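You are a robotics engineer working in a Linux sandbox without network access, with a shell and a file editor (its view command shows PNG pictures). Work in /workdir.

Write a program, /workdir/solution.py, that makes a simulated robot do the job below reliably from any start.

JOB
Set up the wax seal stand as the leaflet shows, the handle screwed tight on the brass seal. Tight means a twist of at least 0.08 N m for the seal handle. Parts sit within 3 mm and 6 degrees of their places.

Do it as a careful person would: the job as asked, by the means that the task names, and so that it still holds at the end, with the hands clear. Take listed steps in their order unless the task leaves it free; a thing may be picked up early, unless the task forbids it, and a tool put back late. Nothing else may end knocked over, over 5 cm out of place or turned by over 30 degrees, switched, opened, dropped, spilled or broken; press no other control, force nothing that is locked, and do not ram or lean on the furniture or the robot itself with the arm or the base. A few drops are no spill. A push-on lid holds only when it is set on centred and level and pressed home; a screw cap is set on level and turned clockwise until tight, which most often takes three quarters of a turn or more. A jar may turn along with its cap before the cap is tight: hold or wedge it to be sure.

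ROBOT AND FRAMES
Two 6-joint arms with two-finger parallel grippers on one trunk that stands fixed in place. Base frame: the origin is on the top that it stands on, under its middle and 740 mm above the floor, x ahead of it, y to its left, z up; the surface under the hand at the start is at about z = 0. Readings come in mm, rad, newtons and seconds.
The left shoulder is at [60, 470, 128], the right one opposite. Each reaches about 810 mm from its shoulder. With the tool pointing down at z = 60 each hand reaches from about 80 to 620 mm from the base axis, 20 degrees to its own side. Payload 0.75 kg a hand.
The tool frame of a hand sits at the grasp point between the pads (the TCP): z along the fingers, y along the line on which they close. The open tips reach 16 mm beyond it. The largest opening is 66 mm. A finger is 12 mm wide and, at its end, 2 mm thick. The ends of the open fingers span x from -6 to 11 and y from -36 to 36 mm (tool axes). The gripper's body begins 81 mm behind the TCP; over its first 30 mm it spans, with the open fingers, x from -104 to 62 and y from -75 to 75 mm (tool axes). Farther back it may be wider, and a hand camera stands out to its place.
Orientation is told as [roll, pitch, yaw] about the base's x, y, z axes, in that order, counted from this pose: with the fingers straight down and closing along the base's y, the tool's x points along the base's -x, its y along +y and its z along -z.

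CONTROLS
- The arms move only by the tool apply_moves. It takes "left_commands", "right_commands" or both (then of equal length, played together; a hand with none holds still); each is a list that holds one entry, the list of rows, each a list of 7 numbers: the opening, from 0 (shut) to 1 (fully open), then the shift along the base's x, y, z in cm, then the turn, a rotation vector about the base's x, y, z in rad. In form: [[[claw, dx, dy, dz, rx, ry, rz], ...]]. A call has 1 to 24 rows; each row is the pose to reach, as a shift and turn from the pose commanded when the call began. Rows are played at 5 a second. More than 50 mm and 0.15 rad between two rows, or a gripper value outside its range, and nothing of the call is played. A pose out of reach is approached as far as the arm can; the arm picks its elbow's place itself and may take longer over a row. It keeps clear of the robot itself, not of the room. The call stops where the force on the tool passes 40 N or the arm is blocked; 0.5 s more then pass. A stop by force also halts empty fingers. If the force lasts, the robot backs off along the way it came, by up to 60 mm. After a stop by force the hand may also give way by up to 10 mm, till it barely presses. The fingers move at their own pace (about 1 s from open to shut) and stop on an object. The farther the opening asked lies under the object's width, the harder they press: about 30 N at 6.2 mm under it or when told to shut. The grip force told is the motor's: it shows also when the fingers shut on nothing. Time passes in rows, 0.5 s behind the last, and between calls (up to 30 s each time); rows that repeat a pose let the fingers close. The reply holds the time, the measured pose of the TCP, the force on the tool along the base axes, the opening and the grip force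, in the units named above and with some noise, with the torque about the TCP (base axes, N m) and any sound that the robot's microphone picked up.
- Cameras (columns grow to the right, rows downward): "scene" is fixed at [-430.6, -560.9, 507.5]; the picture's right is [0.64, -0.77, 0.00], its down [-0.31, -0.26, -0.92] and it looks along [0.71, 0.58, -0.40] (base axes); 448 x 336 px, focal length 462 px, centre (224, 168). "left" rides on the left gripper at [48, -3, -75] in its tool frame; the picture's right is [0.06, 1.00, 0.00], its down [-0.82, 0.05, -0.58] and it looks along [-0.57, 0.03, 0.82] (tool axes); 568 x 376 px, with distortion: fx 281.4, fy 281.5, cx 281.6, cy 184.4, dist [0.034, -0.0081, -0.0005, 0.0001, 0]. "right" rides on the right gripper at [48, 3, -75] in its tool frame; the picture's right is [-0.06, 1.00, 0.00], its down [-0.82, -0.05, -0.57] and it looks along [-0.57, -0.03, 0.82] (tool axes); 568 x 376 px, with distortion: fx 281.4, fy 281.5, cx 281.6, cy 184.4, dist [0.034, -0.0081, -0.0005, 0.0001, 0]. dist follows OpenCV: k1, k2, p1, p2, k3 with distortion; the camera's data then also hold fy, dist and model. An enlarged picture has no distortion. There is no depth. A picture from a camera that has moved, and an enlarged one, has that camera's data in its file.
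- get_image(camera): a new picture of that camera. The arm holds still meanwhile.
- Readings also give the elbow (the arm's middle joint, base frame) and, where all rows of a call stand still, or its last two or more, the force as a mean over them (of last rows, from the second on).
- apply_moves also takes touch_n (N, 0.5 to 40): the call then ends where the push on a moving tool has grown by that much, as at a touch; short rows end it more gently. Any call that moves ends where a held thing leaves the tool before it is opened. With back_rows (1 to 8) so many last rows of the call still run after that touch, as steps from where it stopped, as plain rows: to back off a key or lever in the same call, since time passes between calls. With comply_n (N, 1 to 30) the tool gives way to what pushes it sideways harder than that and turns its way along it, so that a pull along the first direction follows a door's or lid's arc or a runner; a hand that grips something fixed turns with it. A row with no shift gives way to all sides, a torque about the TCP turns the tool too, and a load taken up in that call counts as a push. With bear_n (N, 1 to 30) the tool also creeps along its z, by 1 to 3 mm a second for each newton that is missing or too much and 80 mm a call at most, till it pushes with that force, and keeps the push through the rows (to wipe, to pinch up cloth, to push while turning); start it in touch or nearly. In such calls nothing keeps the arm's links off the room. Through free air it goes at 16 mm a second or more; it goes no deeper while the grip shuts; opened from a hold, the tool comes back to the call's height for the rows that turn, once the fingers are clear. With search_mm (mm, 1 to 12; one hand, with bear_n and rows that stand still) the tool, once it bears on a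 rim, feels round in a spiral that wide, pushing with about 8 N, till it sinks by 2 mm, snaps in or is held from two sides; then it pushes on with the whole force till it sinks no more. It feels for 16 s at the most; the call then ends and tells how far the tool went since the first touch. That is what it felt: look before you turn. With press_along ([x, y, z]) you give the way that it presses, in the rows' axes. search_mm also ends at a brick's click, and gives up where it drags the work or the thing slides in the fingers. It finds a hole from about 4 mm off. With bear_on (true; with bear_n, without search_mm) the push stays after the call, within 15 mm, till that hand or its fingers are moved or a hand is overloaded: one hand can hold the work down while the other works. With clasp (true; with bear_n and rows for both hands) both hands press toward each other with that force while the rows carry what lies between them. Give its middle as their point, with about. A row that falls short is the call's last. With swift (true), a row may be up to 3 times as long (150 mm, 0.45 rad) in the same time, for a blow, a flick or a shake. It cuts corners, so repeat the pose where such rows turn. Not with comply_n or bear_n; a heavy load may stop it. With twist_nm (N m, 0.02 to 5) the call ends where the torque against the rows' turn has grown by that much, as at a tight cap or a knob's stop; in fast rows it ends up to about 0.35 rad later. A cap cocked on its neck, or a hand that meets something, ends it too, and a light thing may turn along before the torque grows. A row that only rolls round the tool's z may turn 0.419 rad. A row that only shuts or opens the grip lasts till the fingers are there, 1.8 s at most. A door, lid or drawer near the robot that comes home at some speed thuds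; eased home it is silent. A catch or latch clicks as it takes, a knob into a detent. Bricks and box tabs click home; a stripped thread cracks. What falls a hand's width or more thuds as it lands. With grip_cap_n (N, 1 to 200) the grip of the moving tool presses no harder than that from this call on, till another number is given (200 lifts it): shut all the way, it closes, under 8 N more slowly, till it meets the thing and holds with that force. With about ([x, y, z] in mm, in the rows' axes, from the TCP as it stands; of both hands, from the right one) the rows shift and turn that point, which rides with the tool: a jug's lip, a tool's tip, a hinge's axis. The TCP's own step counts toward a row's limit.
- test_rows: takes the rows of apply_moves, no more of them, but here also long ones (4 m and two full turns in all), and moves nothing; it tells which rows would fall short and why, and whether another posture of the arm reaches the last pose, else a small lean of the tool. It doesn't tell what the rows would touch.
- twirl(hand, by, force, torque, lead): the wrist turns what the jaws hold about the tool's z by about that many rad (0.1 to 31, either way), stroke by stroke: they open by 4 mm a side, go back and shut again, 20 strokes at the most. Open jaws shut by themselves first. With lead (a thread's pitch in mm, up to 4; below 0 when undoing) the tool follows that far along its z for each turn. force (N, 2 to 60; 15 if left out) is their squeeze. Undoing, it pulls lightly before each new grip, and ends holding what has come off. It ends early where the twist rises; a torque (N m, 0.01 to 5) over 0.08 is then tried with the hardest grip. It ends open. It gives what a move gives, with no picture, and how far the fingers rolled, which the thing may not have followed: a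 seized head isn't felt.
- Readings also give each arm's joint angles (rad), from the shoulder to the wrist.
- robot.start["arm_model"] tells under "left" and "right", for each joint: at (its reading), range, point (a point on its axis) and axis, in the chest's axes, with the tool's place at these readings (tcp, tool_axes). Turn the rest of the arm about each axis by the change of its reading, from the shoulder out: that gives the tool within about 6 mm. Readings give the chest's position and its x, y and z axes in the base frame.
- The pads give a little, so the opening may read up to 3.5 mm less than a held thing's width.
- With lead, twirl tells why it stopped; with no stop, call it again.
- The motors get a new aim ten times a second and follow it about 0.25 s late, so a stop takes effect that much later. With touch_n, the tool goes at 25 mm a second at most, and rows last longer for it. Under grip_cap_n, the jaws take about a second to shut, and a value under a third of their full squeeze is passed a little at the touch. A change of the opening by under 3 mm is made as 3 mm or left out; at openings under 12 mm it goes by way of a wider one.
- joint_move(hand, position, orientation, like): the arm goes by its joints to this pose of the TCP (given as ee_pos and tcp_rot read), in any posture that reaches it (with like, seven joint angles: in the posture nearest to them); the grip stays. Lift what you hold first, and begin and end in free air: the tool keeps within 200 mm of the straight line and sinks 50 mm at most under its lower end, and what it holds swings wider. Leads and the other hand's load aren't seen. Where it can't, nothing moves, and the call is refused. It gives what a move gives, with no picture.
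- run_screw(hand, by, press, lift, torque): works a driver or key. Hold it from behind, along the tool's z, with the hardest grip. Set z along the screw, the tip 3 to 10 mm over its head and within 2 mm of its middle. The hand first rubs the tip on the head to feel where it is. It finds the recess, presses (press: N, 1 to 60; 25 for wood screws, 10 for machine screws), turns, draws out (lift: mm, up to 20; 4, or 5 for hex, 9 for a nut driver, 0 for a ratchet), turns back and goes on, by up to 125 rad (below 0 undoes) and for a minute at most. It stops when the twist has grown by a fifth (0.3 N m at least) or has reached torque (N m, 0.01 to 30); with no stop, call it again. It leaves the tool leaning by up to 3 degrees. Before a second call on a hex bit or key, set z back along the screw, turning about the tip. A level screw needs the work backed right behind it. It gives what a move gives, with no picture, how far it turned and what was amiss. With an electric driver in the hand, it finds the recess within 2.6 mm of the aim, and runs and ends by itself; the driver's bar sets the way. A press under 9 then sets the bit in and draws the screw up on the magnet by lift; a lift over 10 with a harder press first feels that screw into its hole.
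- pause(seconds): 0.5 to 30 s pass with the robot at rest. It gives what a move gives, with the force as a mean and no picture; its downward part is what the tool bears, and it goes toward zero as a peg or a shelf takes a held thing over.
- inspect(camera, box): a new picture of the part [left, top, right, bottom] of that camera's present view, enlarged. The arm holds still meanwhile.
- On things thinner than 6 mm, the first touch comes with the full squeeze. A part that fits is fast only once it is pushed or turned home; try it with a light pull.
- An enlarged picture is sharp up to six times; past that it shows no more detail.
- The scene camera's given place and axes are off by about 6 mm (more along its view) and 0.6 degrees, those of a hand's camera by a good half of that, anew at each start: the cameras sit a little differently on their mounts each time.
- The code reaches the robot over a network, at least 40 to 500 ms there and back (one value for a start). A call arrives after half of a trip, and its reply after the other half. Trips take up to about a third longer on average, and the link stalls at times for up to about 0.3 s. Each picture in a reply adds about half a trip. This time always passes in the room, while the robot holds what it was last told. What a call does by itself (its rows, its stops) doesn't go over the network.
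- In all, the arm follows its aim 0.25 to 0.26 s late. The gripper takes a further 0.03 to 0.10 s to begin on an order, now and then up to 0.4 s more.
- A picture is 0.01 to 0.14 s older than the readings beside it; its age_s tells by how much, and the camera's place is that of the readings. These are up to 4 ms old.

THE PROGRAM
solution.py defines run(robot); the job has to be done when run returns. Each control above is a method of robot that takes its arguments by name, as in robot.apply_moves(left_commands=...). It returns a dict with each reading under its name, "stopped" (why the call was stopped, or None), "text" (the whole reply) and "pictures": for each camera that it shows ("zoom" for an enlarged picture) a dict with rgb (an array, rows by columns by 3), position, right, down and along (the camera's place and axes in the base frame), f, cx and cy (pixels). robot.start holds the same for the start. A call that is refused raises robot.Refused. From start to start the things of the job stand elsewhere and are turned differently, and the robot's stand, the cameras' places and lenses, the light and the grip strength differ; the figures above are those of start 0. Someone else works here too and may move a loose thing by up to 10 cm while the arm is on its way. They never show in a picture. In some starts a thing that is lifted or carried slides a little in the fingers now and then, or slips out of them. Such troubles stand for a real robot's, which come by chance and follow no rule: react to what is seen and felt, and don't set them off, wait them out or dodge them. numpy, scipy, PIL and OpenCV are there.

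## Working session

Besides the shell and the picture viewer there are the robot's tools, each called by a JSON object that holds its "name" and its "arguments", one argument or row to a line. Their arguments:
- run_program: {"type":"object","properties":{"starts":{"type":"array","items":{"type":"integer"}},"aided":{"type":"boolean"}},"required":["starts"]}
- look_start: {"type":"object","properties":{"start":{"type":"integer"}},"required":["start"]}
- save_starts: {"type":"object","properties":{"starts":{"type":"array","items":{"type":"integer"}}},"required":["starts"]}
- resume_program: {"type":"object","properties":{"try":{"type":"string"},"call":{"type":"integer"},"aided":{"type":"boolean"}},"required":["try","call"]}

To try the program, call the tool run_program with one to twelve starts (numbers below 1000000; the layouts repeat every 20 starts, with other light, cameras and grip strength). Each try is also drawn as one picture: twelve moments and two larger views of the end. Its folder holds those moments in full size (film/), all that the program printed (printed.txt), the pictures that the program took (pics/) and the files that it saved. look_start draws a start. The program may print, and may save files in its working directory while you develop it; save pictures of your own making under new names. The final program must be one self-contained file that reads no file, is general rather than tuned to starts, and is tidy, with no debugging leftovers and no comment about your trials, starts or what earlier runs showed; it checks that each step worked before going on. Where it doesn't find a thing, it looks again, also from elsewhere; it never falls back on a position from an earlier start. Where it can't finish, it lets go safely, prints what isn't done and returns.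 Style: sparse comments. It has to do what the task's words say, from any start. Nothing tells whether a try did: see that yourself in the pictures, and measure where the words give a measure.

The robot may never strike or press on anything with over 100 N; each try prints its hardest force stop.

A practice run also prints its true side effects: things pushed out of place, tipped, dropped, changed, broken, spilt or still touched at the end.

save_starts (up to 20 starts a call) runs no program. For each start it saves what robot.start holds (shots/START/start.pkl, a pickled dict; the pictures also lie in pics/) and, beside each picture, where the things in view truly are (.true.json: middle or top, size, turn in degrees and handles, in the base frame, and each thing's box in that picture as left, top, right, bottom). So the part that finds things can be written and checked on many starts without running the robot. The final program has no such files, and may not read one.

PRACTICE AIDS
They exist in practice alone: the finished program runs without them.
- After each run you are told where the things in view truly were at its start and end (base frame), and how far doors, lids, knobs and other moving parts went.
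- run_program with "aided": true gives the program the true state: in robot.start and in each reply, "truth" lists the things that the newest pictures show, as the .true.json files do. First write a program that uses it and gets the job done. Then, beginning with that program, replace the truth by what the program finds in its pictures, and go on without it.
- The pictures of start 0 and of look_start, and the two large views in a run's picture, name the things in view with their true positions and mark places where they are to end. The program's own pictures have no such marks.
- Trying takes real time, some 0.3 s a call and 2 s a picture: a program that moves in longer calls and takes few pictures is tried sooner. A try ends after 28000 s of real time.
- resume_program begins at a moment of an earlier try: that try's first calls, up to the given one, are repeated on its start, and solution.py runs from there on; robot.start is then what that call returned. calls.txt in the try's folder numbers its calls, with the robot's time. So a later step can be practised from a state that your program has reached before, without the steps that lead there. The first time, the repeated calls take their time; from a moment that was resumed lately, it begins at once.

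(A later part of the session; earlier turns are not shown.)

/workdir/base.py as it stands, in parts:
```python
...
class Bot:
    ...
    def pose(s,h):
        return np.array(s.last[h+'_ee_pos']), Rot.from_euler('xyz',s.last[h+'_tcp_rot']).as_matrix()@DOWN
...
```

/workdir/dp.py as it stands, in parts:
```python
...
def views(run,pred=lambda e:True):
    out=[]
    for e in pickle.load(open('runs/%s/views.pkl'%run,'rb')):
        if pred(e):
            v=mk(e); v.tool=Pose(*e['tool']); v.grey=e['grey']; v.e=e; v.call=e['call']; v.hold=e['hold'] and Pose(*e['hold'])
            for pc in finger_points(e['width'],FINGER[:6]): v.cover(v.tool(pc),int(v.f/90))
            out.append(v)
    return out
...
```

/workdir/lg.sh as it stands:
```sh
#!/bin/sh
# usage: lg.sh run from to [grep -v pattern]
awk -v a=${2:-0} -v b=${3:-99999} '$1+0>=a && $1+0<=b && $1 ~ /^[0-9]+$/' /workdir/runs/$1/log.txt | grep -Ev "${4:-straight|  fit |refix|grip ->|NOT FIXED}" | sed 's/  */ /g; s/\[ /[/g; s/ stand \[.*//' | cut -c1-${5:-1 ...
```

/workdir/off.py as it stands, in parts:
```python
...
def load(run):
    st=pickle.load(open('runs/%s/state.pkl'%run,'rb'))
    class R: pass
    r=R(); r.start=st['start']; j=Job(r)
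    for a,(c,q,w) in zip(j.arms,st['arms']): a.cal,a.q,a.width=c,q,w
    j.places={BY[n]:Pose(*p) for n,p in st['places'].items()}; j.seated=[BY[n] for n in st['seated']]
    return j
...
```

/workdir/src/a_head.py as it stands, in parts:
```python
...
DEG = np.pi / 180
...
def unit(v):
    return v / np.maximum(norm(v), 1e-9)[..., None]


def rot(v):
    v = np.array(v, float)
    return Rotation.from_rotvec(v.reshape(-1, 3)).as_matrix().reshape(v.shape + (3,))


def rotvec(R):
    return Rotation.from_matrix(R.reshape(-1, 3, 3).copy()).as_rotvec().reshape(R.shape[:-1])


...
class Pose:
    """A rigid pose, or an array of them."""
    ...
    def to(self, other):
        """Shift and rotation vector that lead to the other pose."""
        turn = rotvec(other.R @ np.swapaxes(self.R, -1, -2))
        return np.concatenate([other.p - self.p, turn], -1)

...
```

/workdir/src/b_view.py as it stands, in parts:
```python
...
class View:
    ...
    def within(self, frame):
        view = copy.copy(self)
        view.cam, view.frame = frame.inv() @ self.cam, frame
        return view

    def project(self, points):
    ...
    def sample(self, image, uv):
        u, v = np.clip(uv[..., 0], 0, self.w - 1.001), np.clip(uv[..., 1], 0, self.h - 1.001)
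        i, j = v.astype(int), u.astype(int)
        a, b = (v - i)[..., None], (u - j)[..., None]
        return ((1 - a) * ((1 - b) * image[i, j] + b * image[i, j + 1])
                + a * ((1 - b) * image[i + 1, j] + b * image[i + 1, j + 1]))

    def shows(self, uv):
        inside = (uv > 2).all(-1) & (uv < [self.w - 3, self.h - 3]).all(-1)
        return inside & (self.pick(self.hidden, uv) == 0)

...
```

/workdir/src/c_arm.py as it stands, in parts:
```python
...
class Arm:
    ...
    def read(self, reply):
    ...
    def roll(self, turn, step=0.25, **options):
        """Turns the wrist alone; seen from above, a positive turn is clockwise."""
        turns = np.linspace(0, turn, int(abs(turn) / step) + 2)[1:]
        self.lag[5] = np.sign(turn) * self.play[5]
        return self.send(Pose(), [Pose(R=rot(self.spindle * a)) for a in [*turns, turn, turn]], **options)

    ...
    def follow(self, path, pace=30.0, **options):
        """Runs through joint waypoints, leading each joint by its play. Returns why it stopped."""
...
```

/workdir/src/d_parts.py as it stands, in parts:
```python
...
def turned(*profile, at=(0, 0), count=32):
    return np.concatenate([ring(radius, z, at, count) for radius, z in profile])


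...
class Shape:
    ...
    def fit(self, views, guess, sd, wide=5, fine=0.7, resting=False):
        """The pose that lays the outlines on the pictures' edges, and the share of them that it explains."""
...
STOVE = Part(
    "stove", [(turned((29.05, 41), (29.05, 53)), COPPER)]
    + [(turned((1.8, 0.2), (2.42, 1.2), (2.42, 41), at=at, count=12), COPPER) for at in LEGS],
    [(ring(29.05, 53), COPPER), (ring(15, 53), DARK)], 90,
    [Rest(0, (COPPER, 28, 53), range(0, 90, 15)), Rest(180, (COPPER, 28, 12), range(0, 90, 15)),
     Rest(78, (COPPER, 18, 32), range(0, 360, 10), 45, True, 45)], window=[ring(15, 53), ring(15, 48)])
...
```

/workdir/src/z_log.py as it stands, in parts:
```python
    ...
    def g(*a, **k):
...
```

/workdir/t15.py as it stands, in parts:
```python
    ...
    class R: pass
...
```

View /workdir/v/a.png

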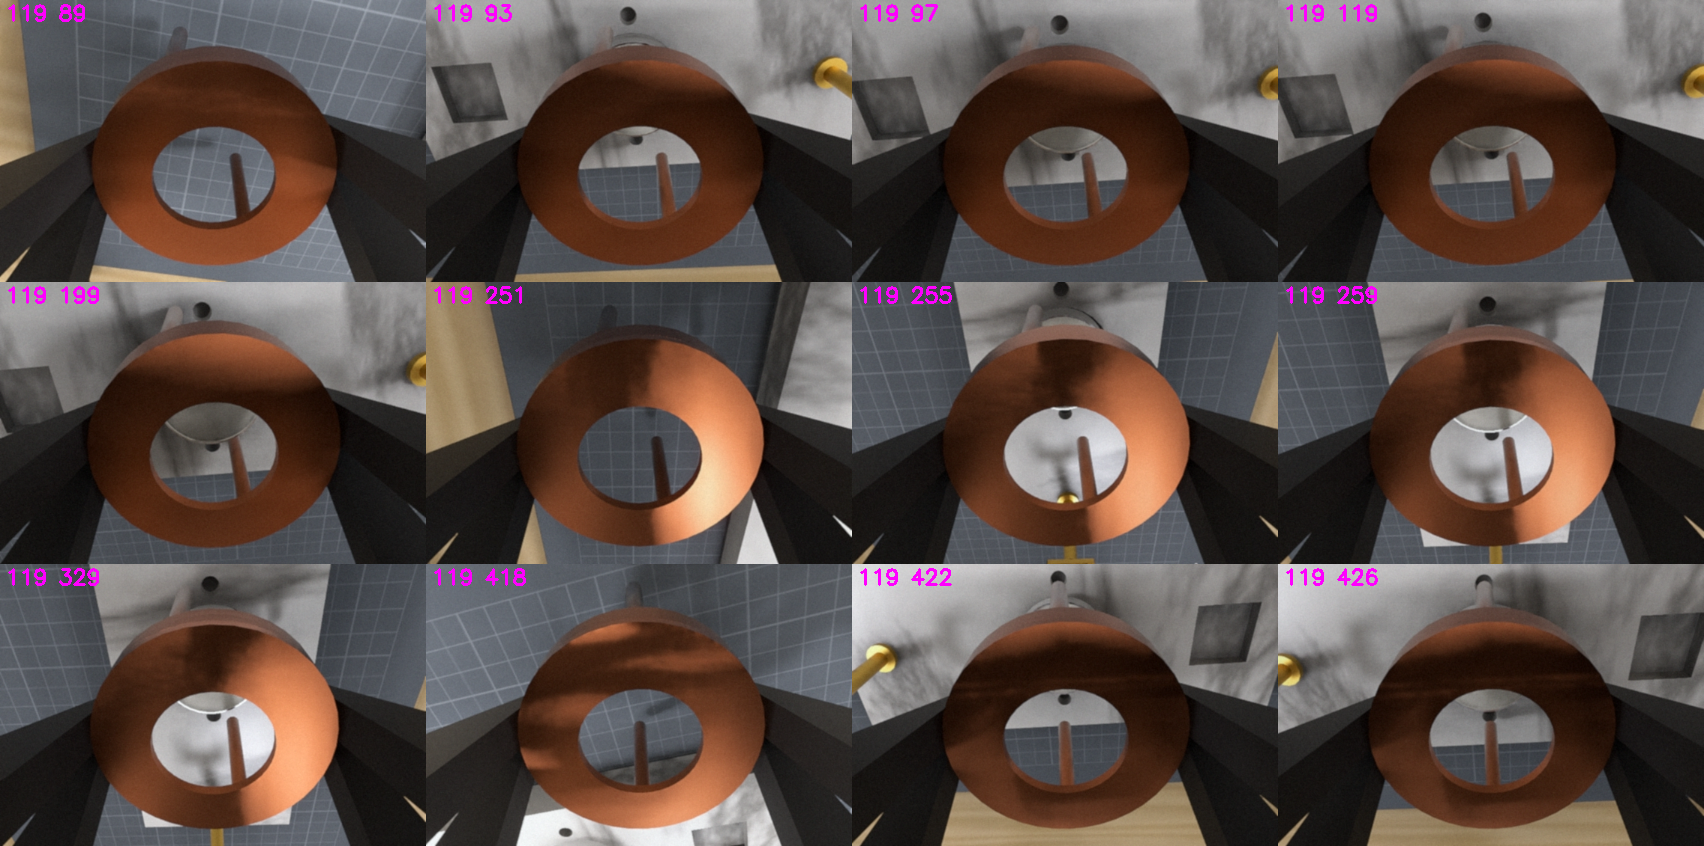

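```bash
cd /workdir; cat > t21.py <<'E'
# collect in-hand pairs
from dp import *
import glob,re
out=[]
for d in sorted(glob.glob('runs/03*')+glob.glob('runs/02[79]*')):
    es=pickle.load(open(d+'/views.pkl','rb')); log=open(d+'/log.txt').read()
    takes=[int(x) for x in re.findall(r'(?m)^ *(\d+) +take \w+ [a-z ]+$',log)]
    last=-1
    for a,b in zip(es,es[1:]):
        if a['held'] and b['held'] and a['K'][0,0]<300<b['K'][0,0] and b['call']==a['call']+1:
            first=any(last<t<a['call'] for t in takes); last=a['call']
            out.append((d[5:],b['call'],a['held'],first))
pickle.dump(out,open('v/pairs.pkl','wb')); print(len(out))
from collections import Counter; print(Counter(o[2] for o in out))
E
python3 t21.py; cat dv.py | head -20
```

```text
1151
Counter({'handle': 273, 'tea light': 266, 'seal': 254, 'stove': 244, 'spoon': 114})
import pickle,m,sys
exec(open('src/a_head.py').read()+open('src/b_view.py').read()+open('src/c_arm.py').read())
np.set_printoptions(suppress=True,linewidth=200,precision=2)
def mk(e):
    o=.5 if e.get('new') else .5*e['K'][0,0]/281.5
    v=View(dict(rgb=e['rgb'],f=e['K'][0,0],fy=e['K'][1,1],cx=e['K'][0,2]+o,cy=e['K'][1,2]+o,dist=e['dist'],position=e['p'],right=e['R'][:,0],down=e['R'][:,1],along=e['R'][:,2])); return v
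def plane(v,o,a,b,ra,rb,k,g=10,gam=1):
    j,i=np.mgrid[0:int((rb[1]-rb[0])*k),0:int((ra[1]-ra[0])*k)]
    P=np.array(o,float)+(ra[0]+i/k)[...,None]*a+(rb[1]-j/k)[...,None]*b
    uv=v.project(P).astype('f4'); im=cv2.remap((255*(v.rgb[...,::-1]/255)**gam).astype('u1'),uv[...,0],uv[...,1],cv2.INTER_CUBIC); ov=im.copy()
    for s in range(-400,400,g):
        cv2.line(ov,(int((s-ra[0])*k),0),(int((s-ra[0])*k),2000),(0,255,0)); cv2.line(ov,(0,int((rb[1]-s)*k)),(2000,int((rb[1]-s)*k)),(0,255,0))
    im=cv2.addWeighted(im,.7,ov,.3,0)
    for s in range(-400,400,2*g):
        cv2.putText(im,str(s),(int((s-ra[0])*k),12),0,.4,(255,0,255)); cv2.putText(im,str(s),(0,int((rb[1]-s)*k)),0,.4,(255,0,255))
    return im
```

```bash
cd /workdir; cat > t22.py <<'E'
from dp import *
import re
for run,c in (('032_start119',79),('032_start119',239),('032_start119',409),('032_start113',89),('032_start120',None),('032_start118',None),('032_start116',None)):
    log=open('runs/%s/log.txt'%run).read()
    ms=[m for m in re.finditer(r'(?m)^ *(\d+) +measure -> stove \[(.*?)\] \[(.*?)\]',log) if c is None or int(m[1])==c]
    m=ms[-1]; c=int(m[1]); g=Pose(np.array(m[2].split(),float),rot(np.array(m[3].split(),float)*DEG))
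    vs=views(run,lambda e:c-12<=e['call']<=c+12); w=[v for v in vs if v.call<=c][-3:]
    out=''
    for a in range(-40,50,10):
        p,s=STOVE.follow(w,g@Pose(R=rot(Z*a*DEG))); out+=' %3.0f:%.2f'%(g.to(p)[5]/DEG,s)
    print(run,c,out)
    h=[v for v in vs if v.e['held']][:2]; ins=[v.within(v.tool) for v in h]; out=''
    for a in range(-40,50,10):
        p,s=STOVE.fit(ins,h[0].hold@Pose(R=rot(Z*a*DEG)),[1.5,.5,1.5,.03,.1,.05],3,.5); out+=' %3.0f:%.2f'%(rotvec(h[0].hold.R.T@p.R)[2]/DEG,s)
    print('        in hand ',out)
E
python3 t22.py; ./lg.sh 032_start119 10 80 'straight|grip|refix' 130 | grep -E 'stove' 
```

```text
032_start119 79  -35:0.62 -30:0.62 -19:0.62 -11:0.62   0:0.63   8:0.63  19:0.64  29:0.63  35:0.63
        in hand   -39:0.64 -30:0.66 -20:0.67 -11:0.67   0:0.66   9:0.68  20:0.71  31:0.67  40:0.65
032_start119 239  -38:0.63 -29:0.65 -20:0.64  -8:0.64   3:0.64   8:0.64  17:0.68  26:0.64  37:0.64
        in hand   -40:0.62 -31:0.64 -20:0.65 -11:0.65  -1:0.65  11:0.63  17:0.68  28:0.66  39:0.62
032_start119 409  -35:0.75 -29:0.74 -18:0.74 -11:0.75   0:0.76  11:0.75  16:0.73  27:0.74  37:0.75
        in hand   -39:0.62 -31:0.63 -21:0.65 -10:0.67   0:0.69  10:0.67  20:0.64  30:0.64  40:0.62
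032_start113 89  -38:0.64 -29:0.65 -19:0.64 -11:0.67   0:0.70  10:0.67  17:0.65  33:0.64  38:0.64
        in hand   -39:0.59 -29:0.57 -20:0.57 -10:0.62   0:0.68  11:0.62  19:0.58  30:0.59  40:0.59
032_start120 98  -43:0.69 -29:0.68 -23:0.68  -8:0.69   0:0.72  11:0.70  18:0.69  29:0.69  37:0.69
        in hand   -40:0.62 -31:0.66 -20:0.64 -11:0.65  -0:0.69  10:0.65  21:0.63  28:0.63  40:0.61
032_start118 116  -39:0.77 -30:0.77 -20:0.77 -10:0.76   0:0.79  11:0.78  16:0.78  28:0.77  39:0.77
        in hand   -39:0.63 -29:0.65 -20:0.64 -11:0.65  -0:0.67  10:0.65  19:0.64  28:0.64  39:0.63
032_start116 96  -36:0.71 -30:0.72 -18:0.71 -10:0.73  -0:0.74  10:0.73  19:0.72  28:0.72  39:0.72
        in hand   -39:0.67 -30:0.67 -21:0.67 -10:0.68   0:0.72  10:0.69  20:0.67  28:0.66  41:0.66
 29 find -> stove [27.61 -187.26 7.84] [0. -0. 14.2] 0.73
 72 move stove
 72 reach_for stove
 72 plan -> stove right grasp [30.51 -186.53 53.84] [-22.3 178.6 0. ] lean 0 goal [0. 0. 23.] [0. 0. 0.] True
 76 find -> stove [27.44 -186.24 7.81] [0. -0. 35.3] 0.53
 79 follow stove 3 [27.19 -187.03 7.79] [0. 0. 14.1] moved [-0.43 0.24 -0.05 0. 0.03 -0.1 ] 0.63
 79 measure -> stove [27.19 -187.03 7.79] [0. 0. 14.1] tilt 0 0.63
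 79 take right stove 
```

```bash
cd /workdir; cat > t23.py <<'E'
from dp import *
import re,glob
def stove_turn(views, pose):
    turns = rot(np.outer(np.arange(-45, 45) * DEG, Z))
    legs = (pose @ Pose(np.zeros((90, 3)), turns))(turned(*[(25.5, z) for z in range(2, 40, 2)], count=4))
    score = 0
    for view in views:
        across = 4 * unit(np.cross(legs - view.cam.p, pose.R[:, 2]))
        left, middle, right = (view.sample(view.tones, view.project(legs + k * across)) for k in (-1, 0, 1))
        bar = np.clip(((middle - left) * (middle - right)).sum(-1), 0, CAP) ** .5
        score += (bar * view.shows(view.project(legs))).sum(1)
    return score
def rep(s):
    s=sum(np.roll(s,k) for k in range(-2,3))/5; k=s.argmax(); d=np.abs((np.arange(90)-k+45)%90-45)
    return '%3d %4.0f/%3.0f/%3.0f'%(k-45,s[k],s[d>9].max(),np.median(s))
for d in sorted(glob.glob('runs/03[12]*')):
    run=d[5:]; log=open('runs/%s/log.txt'%run).read()
    for m in re.finditer(r'(?m)^ *(\d+) +measure -> stove \[(.*?)\] \[(.*?)\]',log):
        c=int(m[1]); g=Pose(np.array(m[2].split(),float),rot(np.array(m[3].split(),float)*DEG))
        vs=views(run,lambda e:c-8<=e['call']<=c+18); w=[v for v in vs if v.call<=c][-3:]
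        h=[v for v in vs if v.e['held']]
        out=''
        for CAP in (4,):
            out+=' | '+rep(stove_turn(w,g))
            for k in (0,2):
                if len(h)>k+1: out+=' | '+rep(stove_turn([v.within(v.tool) for v in h[k:k+2]],h[min(k+2,len(h)-1)].hold))
        print(run[9:],c,out)
E
python3 t23.py
```

```text
101 74  |  -1  208/108/ 82 |  -1  134/ 97/ 65 |   2  114/ 84/ 55
102 102  |   0  182/ 94/ 68 |  -1  153/ 78/ 40 |   1  144/ 84/ 57
103 89  |   0  156/103/ 63 |   1  117/ 81/ 50 |   0  120/ 91/ 48
104 76  |   1  181/167/ 84 |   1  144/ 96/ 57 |   0  129/ 63/ 42
105 79  | -40  138/136/ 96 | -30  134/128/ 97 |  -1  135/ 78/ 49
107 86  |   0  233/127/ 91 |   1  149/105/ 79 |   1  139/102/ 57
108 68  |  -1  177/114/ 70 | -28  110/100/ 65 |  -1  142/ 96/ 69
109 87  |   0  112/ 55/ 41 |   0  115/ 93/ 62 |  -1  113/ 64/ 38
110 75  | -40  170/147/ 81 |   0  127/125/ 87 |  -1  137/ 78/ 54
111 155  |   0  180/101/ 72 |   0  124/ 62/ 36 |   0  122/ 73/ 50
80 104  |   1  184/119/ 72 | -35  135/113/ 67 |  -1  118/ 84/ 44
106 101  |   1  196/111/ 78 |  40  125/117/ 99 |  -2   86/ 79/ 46
110 75  | -39  143/141/100 |   0  141/134/ 99 |  -1  119/ 83/ 57
112 128  |  -2  172/ 89/ 62 |  -2  120/ 83/ 58 |  -1  131/ 87/ 52
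113 89  |   1  234/ 95/ 69 |   0  145/ 67/ 47 |   1  158/142/ 93
114 82  | -40  161/135/ 78 |   0  130/104/ 61 |  -1  121/ 83/ 46
115 74  |   1  225/131/ 89 |   2  127/120/ 91 |   0  138/ 69/ 45
116 96  |   1  179/107/ 57 |   1  134/101/ 53 |  -1  123/ 80/ 53
117 183  |  -1  170/104/ 74 |  -1  129/102/ 72 |   1  137/ 77/ 57
118 116  |   1  105/ 74/ 65 |   0  109/ 93/ 55 |  -1   95/ 78/ 35
119 79  |  20  165/ 90/ 59 |  21  120/ 61/ 39 |  21   85/ 84/ 44
119 239  |  16  146/110/ 62 |  17   95/ 67/ 38 |   9  103/ 89/ 64
119 409  |  -1  112/104/ 54 |  -2  103/ 56/ 43 |   1  114/ 63/ 47
120 98  |   0  168/120/ 70 | -35  119/ 94/ 60 |  -1   96/ 57/ 35
68 96  |  -1  192/147/ 79 |  29  124/117/ 87 |   0  135/ 67/ 46
```

```bash
cd /workdir && ls && wc -l src/* && cat mk.sh && cat src/a_head.py src/b_view.py
```

```text
base.py
cal.pkl
cov.py
dp.py
dv.py
e1.py
e2.py
e3.py
e4.py
e5.py
e6.py
e7.py
ed.py
ev.sh
fake.py
fit0.py
kin0.py
lg.sh
log.txt
m.py
mk.sh
off.py
old
ov.py
pics
plot.py
runs
sh.py
shots
sim.py
solution.py
src
st.py
st2.py
start0
t1.py
t10.py
t11.py
t12.py
t13.py
t14.py
t15.py
t16.py
t17.py
t18.py
t19.py
t2.py
t20.py
t21.py
t22.py
t23.py
t3.py
t4.py
t5.py
t6.py
t7.py
t8.py
t9.py
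tr.sh
v
vis0.py
zm.py
   107 src/a_head.py
   216 src/b_view.py
   280 src/c_arm.py
   348 src/d_parts.py
    64 src/dev_collect.py
    24 src/dev_fric.py
    40 src/dev_geo.py
    41 src/dev_ins.py
    39 src/dev_land.py
    15 src/dev_mount.py
    21 src/dev_roll.py
    23 src/dev_slip.py
    21 src/dev_topple.py
    49 src/dev_twist.py
    82 src/e_room.py
   650 src/f_job.py
   106 src/z_log.py
  2126 total
#!/bin/sh
cd /workdir; cat src/a_head.py src/b_view.py src/c_arm.py src/d_parts.py src/e_room.py src/f_job.py "$@" > solution.py; python3 -c "import solution" 
"""Sets up the wax seal stand: tea light, stove, spoon, brass seal, screwed-on handle.

All geometry is in mm in the stand's frame: the origin lies on the table under the round
pocket and y points to the spoon's fork. The hand cameras find their true pose from the
mat's grid, and these fixes calibrate the arms as the job goes on.
"""
import copy
from contextlib import suppress
from functools import cached_property, reduce
from itertools import product

import cv2
import numpy as np
from scipy.optimize import least_squares
from scipy.spatial.transform import Rotation

X, Y, Z = np.eye(3)
DEG = np.pi / 180
DOWN = np.diag([-1.0, 1.0, -1.0])

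MAT_Z = 8.0
MAT_MID = np.array([20.0, 0.0])
MAT_HALF = np.array([120.0, 260.0])
BOLD_LINES = np.array([4, 1])
STAND_Z = 30.0
POCKET_Z = 23.0
STAND_HALF = np.array([40.0, 96.0])


class Trouble(Exception):
    """A step did not work."""


class Blocked(Trouble):
    """A move was not begun, as something is in its way."""


class Lost(Trouble):
    """A thing is nowhere to be seen, or out of reach."""


def check(stopped):
    if stopped:
        raise Trouble("a move was stopped: %s" % stopped)


def best_fit(fits):
    """The pair of pose and score with the highest score."""
    return max(fits, key=lambda fit: fit[1])


def norm(v):
    return np.linalg.norm(v, axis=-1)


def unit(v):
    return v / np.maximum(norm(v), 1e-9)[..., None]


def rot(v):
    v = np.array(v, float)
    return Rotation.from_rotvec(v.reshape(-1, 3)).as_matrix().reshape(v.shape + (3,))


def rotvec(R):
    return Rotation.from_matrix(R.reshape(-1, 3, 3).copy()).as_rotvec().reshape(R.shape[:-1])


def angle(a, b):
    return np.arccos(np.clip((unit(a) * unit(b)).sum(-1), -1, 1))


def facing(yaw, lean=0.0):
    """Tool axes with the camera looking toward yaw; lean tips its view toward the vertical."""
    return rot(Z * yaw) @ rot(Y * lean) @ DOWN


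class Pose:
    """A rigid pose, or an array of them."""

    def __init__(self, p=(0, 0, 0), R=np.eye(3)):
        self.p, self.R = np.array(p, float), np.array(R, float)

    def __matmul__(self, other):
        return Pose(self.p + (self.R @ other.p[..., None])[..., 0], self.R @ other.R)

    def __getitem__(self, i):
        return Pose(self.p[i], self.R[i])

    def __call__(self, points):
        return points @ np.swapaxes(self.R, -1, -2) + self.p[..., None, :]

    def inv(self):
        Rt = np.swapaxes(self.R, -1, -2)
        return Pose(-(Rt @ self.p[..., None])[..., 0], Rt)

    def moved(self, shift=(0, 0, 0), turn=(0, 0, 0)):
        return Pose(self.p + shift, rot(turn) @ self.R)

    def to(self, other):
        """Shift and rotation vector that lead to the other pose."""
        turn = rotvec(other.R @ np.swapaxes(self.R, -1, -2))
        return np.concatenate([other.p - self.p, turn], -1)

    @staticmethod
    def stack(poses):
        return Pose([a.p for a in poses], [a.R for a in poses])


GREY, PALE, WOOD, GOLD, COPPER, BROWN, WAX, DARK = range(8)
# Each colour as a line in the plane of log(red / green) and log(green / blue).
HUES = np.array([[[-0.04, -0.04], [0.06, 0.06]],
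                 [[0.00, 0.02], [0.08, 0.13]],
                 [[0.14, 0.27], [0.26, 0.45]],
                 [[0.02, 0.50], [0.36, 1.05]],
                 [[0.45, 0.42], [0.80, 0.78]],
                 [[0.22, 0.06], [0.58, 0.23]],
                 [[0.60, 0.01], [1.40, -0.22]]], np.float32)


class View:
    """One picture with its camera. `hidden` marks what the fingers cover."""

    def __init__(self, pic):
        self.picture, self.rgb = pic, np.asarray(pic["rgb"], np.float32)
        self.h, self.w = self.rgb.shape[:2]
        self.f = pic["f"]
        self.K = np.array([[self.f, 0, pic["cx"] - 0.5], [0, pic.get("fy", self.f), pic["cy"] - 0.5], [0, 0, 1]])
        self.dist = np.array(pic.get("dist", np.zeros(5)), float)
        u, _, vt = np.linalg.svd(np.array([pic["right"], pic["down"], pic["along"]]).T)
        self.cam = Pose(pic["position"], u @ vt)
        self.hidden = np.zeros((self.h, self.w), np.uint8)
        self.fixed, self.frame = False, Pose()
        self.grey = np.ones(3)

    @cached_property
    def colours(self):
        """How far each pixel belongs to each of the HUES."""
        log = np.log((cv2.GaussianBlur(self.rgb, (0, 0), 0.8) + 4) / self.grey).astype(np.float32)
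        hue = np.stack([log[..., 0] - log[..., 1], log[..., 1] - log[..., 2]], -1)
        near = []
        for a, b in HUES:
            t = np.clip((hue - a) @ (b - a) / ((b - a) @ (b - a)), 0, 1)
            near.append(1 / (1 + (norm(hue - a - t[..., None] * (b - a)) / 0.05) ** 4))
        near = np.stack(near, -1)
        bright = np.clip((log.mean(2) - np.log(np.percentile(self.rgb, 97))) / 0.15 + 3.3, 0, 1)
        near[..., PALE] *= bright
        near[..., GREY] *= 1 - bright
        near /= near.sum(-1, keepdims=True) + 0.003
        near[..., GOLD] = np.maximum(near[..., GOLD], 0.4 * (self.rgb[..., :2].min(2) > 246))
        dark = np.clip((50 - self.rgb.max(2)) / 20 + 0.5, 0, 1)[..., None]
        return np.concatenate([near * (1 - 0.5 * dark), dark], -1).astype(np.float32)

    @cached_property
    def tones(self):
        """The picture with its contrasts evened out, for finding edges."""
        root = np.sqrt(cv2.GaussianBlur(self.rgb, (0, 0), 0.7) + 8)
        return 2 * root - root.mean(2, keepdims=True)

    def within(self, frame):
        view = copy.copy(self)
        view.cam, view.frame = frame.inv() @ self.cam, frame
        return view

    def project(self, points):
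        c = (points - self.cam.p) @ self.cam.R
        depth = np.maximum(c[..., 2], 1.0)
        x, y = c[..., 0] / depth, c[..., 1] / depth
        k1, k2, p1, p2 = self.dist[:4]
        r2 = np.minimum(x * x + y * y, 3)
        g = 1 + k1 * r2 + k2 * r2 * r2
        u = x * g + 2 * p1 * x * y + p2 * (r2 + 2 * x * x)
        v = y * g + 2 * p2 * x * y + p1 * (r2 + 2 * y * y)
        return np.stack([u, v], -1) * np.diag(self.K)[:2] + self.K[:2, 2]

    def rays(self, uv):
        xy = cv2.undistortPoints(np.array(uv, float).reshape(-1, 1, 2), self.K, self.dist)
        return np.c_[xy.reshape(-1, 2), np.ones(len(xy))]

    def on_level(self, uv, z):
        d = self.rays(uv) @ self.cam.R.T
        return self.cam.p + d * ((z - self.cam.p[2]) / np.minimum(d[:, 2], -1e-3))[:, None]

    def pick(self, image, uv):
        u = np.clip(uv[..., 0] + 0.5, 0, self.w - 1).astype(int)
        return image[np.clip(uv[..., 1] + 0.5, 0, self.h - 1).astype(int), u]

    def sample(self, image, uv):
        u, v = np.clip(uv[..., 0], 0, self.w - 1.001), np.clip(uv[..., 1], 0, self.h - 1.001)
        i, j = v.astype(int), u.astype(int)
        a, b = (v - i)[..., None], (u - j)[..., None]
        return ((1 - a) * ((1 - b) * image[i, j] + b * image[i, j + 1])
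                + a * ((1 - b) * image[i + 1, j] + b * image[i + 1, j + 1]))

    def shows(self, uv):
        inside = (uv > 2).all(-1) & (uv < [self.w - 3, self.h - 3]).all(-1)
        return inside & (self.pick(self.hidden, uv) == 0)

    def cover(self, points, margin):
        hull = cv2.convexHull(np.clip(self.project(points), -5000, 5000).astype(np.int32))
        cv2.fillConvexPoly(self.hidden, hull, 1)
        cv2.polylines(self.hidden, [hull], True, 1, 2 * margin + 1)


def grid_lines(view, anywhere):
    """Pixels on thin bright lines of a grey ground: place, direction across, strength."""
    g = cv2.GaussianBlur(np.log(view.rgb.mean(2) + 12), (0, 0), 1.3)
    gy, gx = np.gradient(g)
    gxy, gxx = np.gradient(gx)
    gyy = np.gradient(gy)[0]
    spread = np.hypot((gxx - gyy) / 2, gxy)
    peak = spread - (gxx + gyy) / 2
    a = np.arctan2(-2 * gxy, gyy - gxx) / 2
    off = (gx * np.cos(a) + gy * np.sin(a)) / np.maximum(peak, 1e-9)
    calm = cv2.dilate(np.hypot(gx, gy), np.ones((7, 7), np.uint8)) < 0.09
    soft = cv2.GaussianBlur(view.rgb, (0, 0), 1.5)
    grey = (np.ptp(soft, axis=2) < 0.36 * soft.max(2)) & (soft.mean(2) > 25)
    line = (np.abs(off) < 0.6) & (peak > 0.0015) & (np.abs(2 * spread - peak) < 0.45 * peak)
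    v, u = np.nonzero(line & calm & grey)
    if len(u) == 0:
        return np.zeros((0, 2)), np.zeros((0, 2)), np.zeros(0)
    across = np.c_[np.cos(a[v, u]), np.sin(a[v, u])]
    uv = np.c_[u, v] + across * off[v, u, None]
    ground = view.on_level(uv, MAT_Z)
    ray = ground - view.cam.p
    keep = view.shows(uv) & (-10 * view.f * ray[:, 2] > 6.5 * norm(ray) ** 2)
    if anywhere:
        warmth = np.log((soft[v, u, 0] + 4) / (soft[v, u, 2] + 4))
        keep &= warmth < min(np.percentile(warmth, 10) + 0.17, 0.3)
    else:
        keep &= (np.abs(ground[:, :2] - MAT_MID) < MAT_HALF - 8).all(1)
        for level in (ground, view.on_level(uv, STAND_Z)):
            keep &= (np.abs(level[:, :2]) > STAND_HALF + 1).any(1)
    return uv[keep], across[keep], peak[v, u][keep]


def fit_grid(rays, planes, weight, cam, turn_sd, height_span):
    """Camera pose, up to whole cells, that lays the line pixels on the 10 mm grid."""
    R = cam.R
    for tol in (0.15, 0.1, 0.07, 0.05, 0.05):
        n = planes @ R.T
        crossing = (np.abs(n[:, 1]) > np.abs(n[:, 0])).astype(int)
        along = np.eye(3)[1 - crossing]
        miss, J = (n * along).sum(1), np.cross(n, along)
        w = weight / (1 + (miss / tol) ** 2) ** 2 / 0.15 ** 2
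        pull = (J.T * w) @ miss + rotvec(R @ cam.R.T) / turn_sd ** 2
        R = rot(-np.linalg.solve((J.T * w) @ J + np.eye(3) / turn_sd ** 2, pull)) @ R
    weight = weight * (np.abs(miss) < 0.15)
    rows, height = np.arange(len(rays)), cam.p[2] - MAT_Z
    d = rays @ R.T
    slope = d[:, :2] / -d[:, 2:]
    far = norm(slope - np.median(slope, 0)) * height
    heights = height + np.arange(-height_span, height_span + 0.1, 0.5)
    wave = np.exp(0.2j * np.pi * heights[:, None] * slope[rows, crossing]) * weight / (1 + (far / 70) ** 2)
    wave = np.stack([wave[:, crossing == k].sum(1) for k in (0, 1)], 1)
    best = np.argmax(np.abs(wave).sum(1))
    p = np.r_[-np.angle(wave[best]) / (0.2 * np.pi), heights[best] + MAT_Z]
    p[:2] += 10 * np.round((cam.p[:2] - p[:2]) / 10)
    for reach, tol in ((50, 2), (70, 1.5), (100, 1.2), (150, 1), (300, 0.7), (300, 0.5), (300, 0.4)):
        d = rays @ R.T
        d *= ((MAT_Z - p[2]) / d[:, 2])[:, None]
        at = (p + d)[rows, crossing]
        miss = (at + 5) % 10 - 5
        g = np.eye(3)[crossing] - np.outer(d[rows, crossing] / d[:, 2], Z)
        J = np.c_[g, np.cross(d, g)]
        w = weight / (1 + (miss / tol) ** 2) ** 2 / (1 + (far / reach) ** 4) / norm(g) ** 2
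        info = (J.T * w) @ J + np.diag([0.01] * 3 + [1000] * 3)
        step = np.linalg.solve(info, -(J.T * w) @ miss)
        p, R = p + step[:3], rot(step[3:]) @ R
    good = (np.abs(miss) < 0.6) & (weight > 0)
    share = min((weight * good)[crossing == k].sum() / (weight[crossing == k].sum() + 12) for k in (0, 1))
    return share, Pose(p, R), np.linalg.inv(info) * 0.5, good, crossing, np.round(at / 10).astype(int)


def fix_on_mat(view, rough, anywhere=False):
    """True camera pose and its covariance from the mat's grid, or None."""
    uv, across, strength = grid_lines(view, anywhere)
    if len(uv) < 150:
        return None
    rays = view.rays(uv)
    planes = unit(np.cross(rays, view.rays(uv + across[:, ::-1] * [1, -1])))
    weight = np.minimum(strength / np.percentile(strength, 80), 1)
    tries = [np.zeros(3)] + ([0.04 * X, -0.04 * X, 0.04 * Y, -0.04 * Y] if rough else [])
    turn_sd, span = (0.04, 25) if rough else (0.004, 5)
    fits = [fit_grid(rays, planes, weight, view.cam.moved(turn=t), turn_sd, span) for t in tries]
    share, cam, cov, good, crossing, number = max(fits, key=lambda fit: fit[0])
    if share < 0.6:
        return None
    if rough:
        for k in (0, 1):
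            sets = [strength[good & (crossing == k) & (number % 5 == j)] for j in range(5)]
            bold = np.array([s.sum() / (len(s) + 3) for s in sets])
            if bold.max() < 1.2 * np.sort(bold)[-2]:
                return None
            cam.p[k] += 10 * (BOLD_LINES[k] - bold.argmax())
            cam.p[k] += 50 * np.round((view.cam.p[k] - cam.p[k]) / 50)
    elif norm(cam.p - view.cam.p) > 4 or norm(view.cam.to(cam)[3:]) > 1.5 * DEG:
        return None
    return cam, cov


def mat_colour(view, otherwise):
    """The colour cast of the picture, from the grey of the mat."""
    cells = np.mgrid[-90:131:8, -250:251:8].reshape(2, -1).T
    cells = cells[(np.abs(cells) > STAND_HALF + 20).any(1)]
    uv = view.project(np.c_[cells, np.full(len(cells), MAT_Z)])
    rgb = view.pick(view.rgb, uv[view.shows(uv)]) + 4
    rgb = rgb[np.ptp(rgb, axis=1) < 0.3 * rgb.max(1)]
    return np.median(rgb / rgb.mean(1, keepdims=True), 0) * [1.015, 1, 0.985] if len(rgb) > 40 else otherwise


def stand_offset(view):
    """Where the stand's origin lies, in whole 50 mm squares, in a view that is fixed on the grid only."""
    cells = np.mgrid[-125:170:10, -295:300:10].reshape(2, -1).T
    kind = (np.abs(cells - MAT_MID) < MAT_HALF).all(1) * 1 + (np.abs(cells) < STAND_HALF).all(1)
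    offsets = np.mgrid[0:551:50, -350:351:50, 0:1].reshape(3, -1).T
    uv = view.project(np.c_[cells, np.array([0, MAT_Z, STAND_Z])[kind]] + offsets[:, None])
    soft = cv2.GaussianBlur(view.rgb, (0, 0), 2)
    log = np.log(soft / np.median(view.pick(soft, grid_lines(view, True)[0]), 0) + 0.02)
    seen = np.where(log[..., 0] - log[..., 2] > 0.28, 0, np.where(log.mean(2) > 0.35, 2, 1))
    score = (np.where(view.pick(seen, uv) == kind, 1, -1) * view.shows(uv) * np.where(kind == 2, 3, 1)).sum(1)
    second, best = np.argsort(score)[-2:]
    return offsets[best] if score[best] > max(score[second] + 40, 250) else None
```

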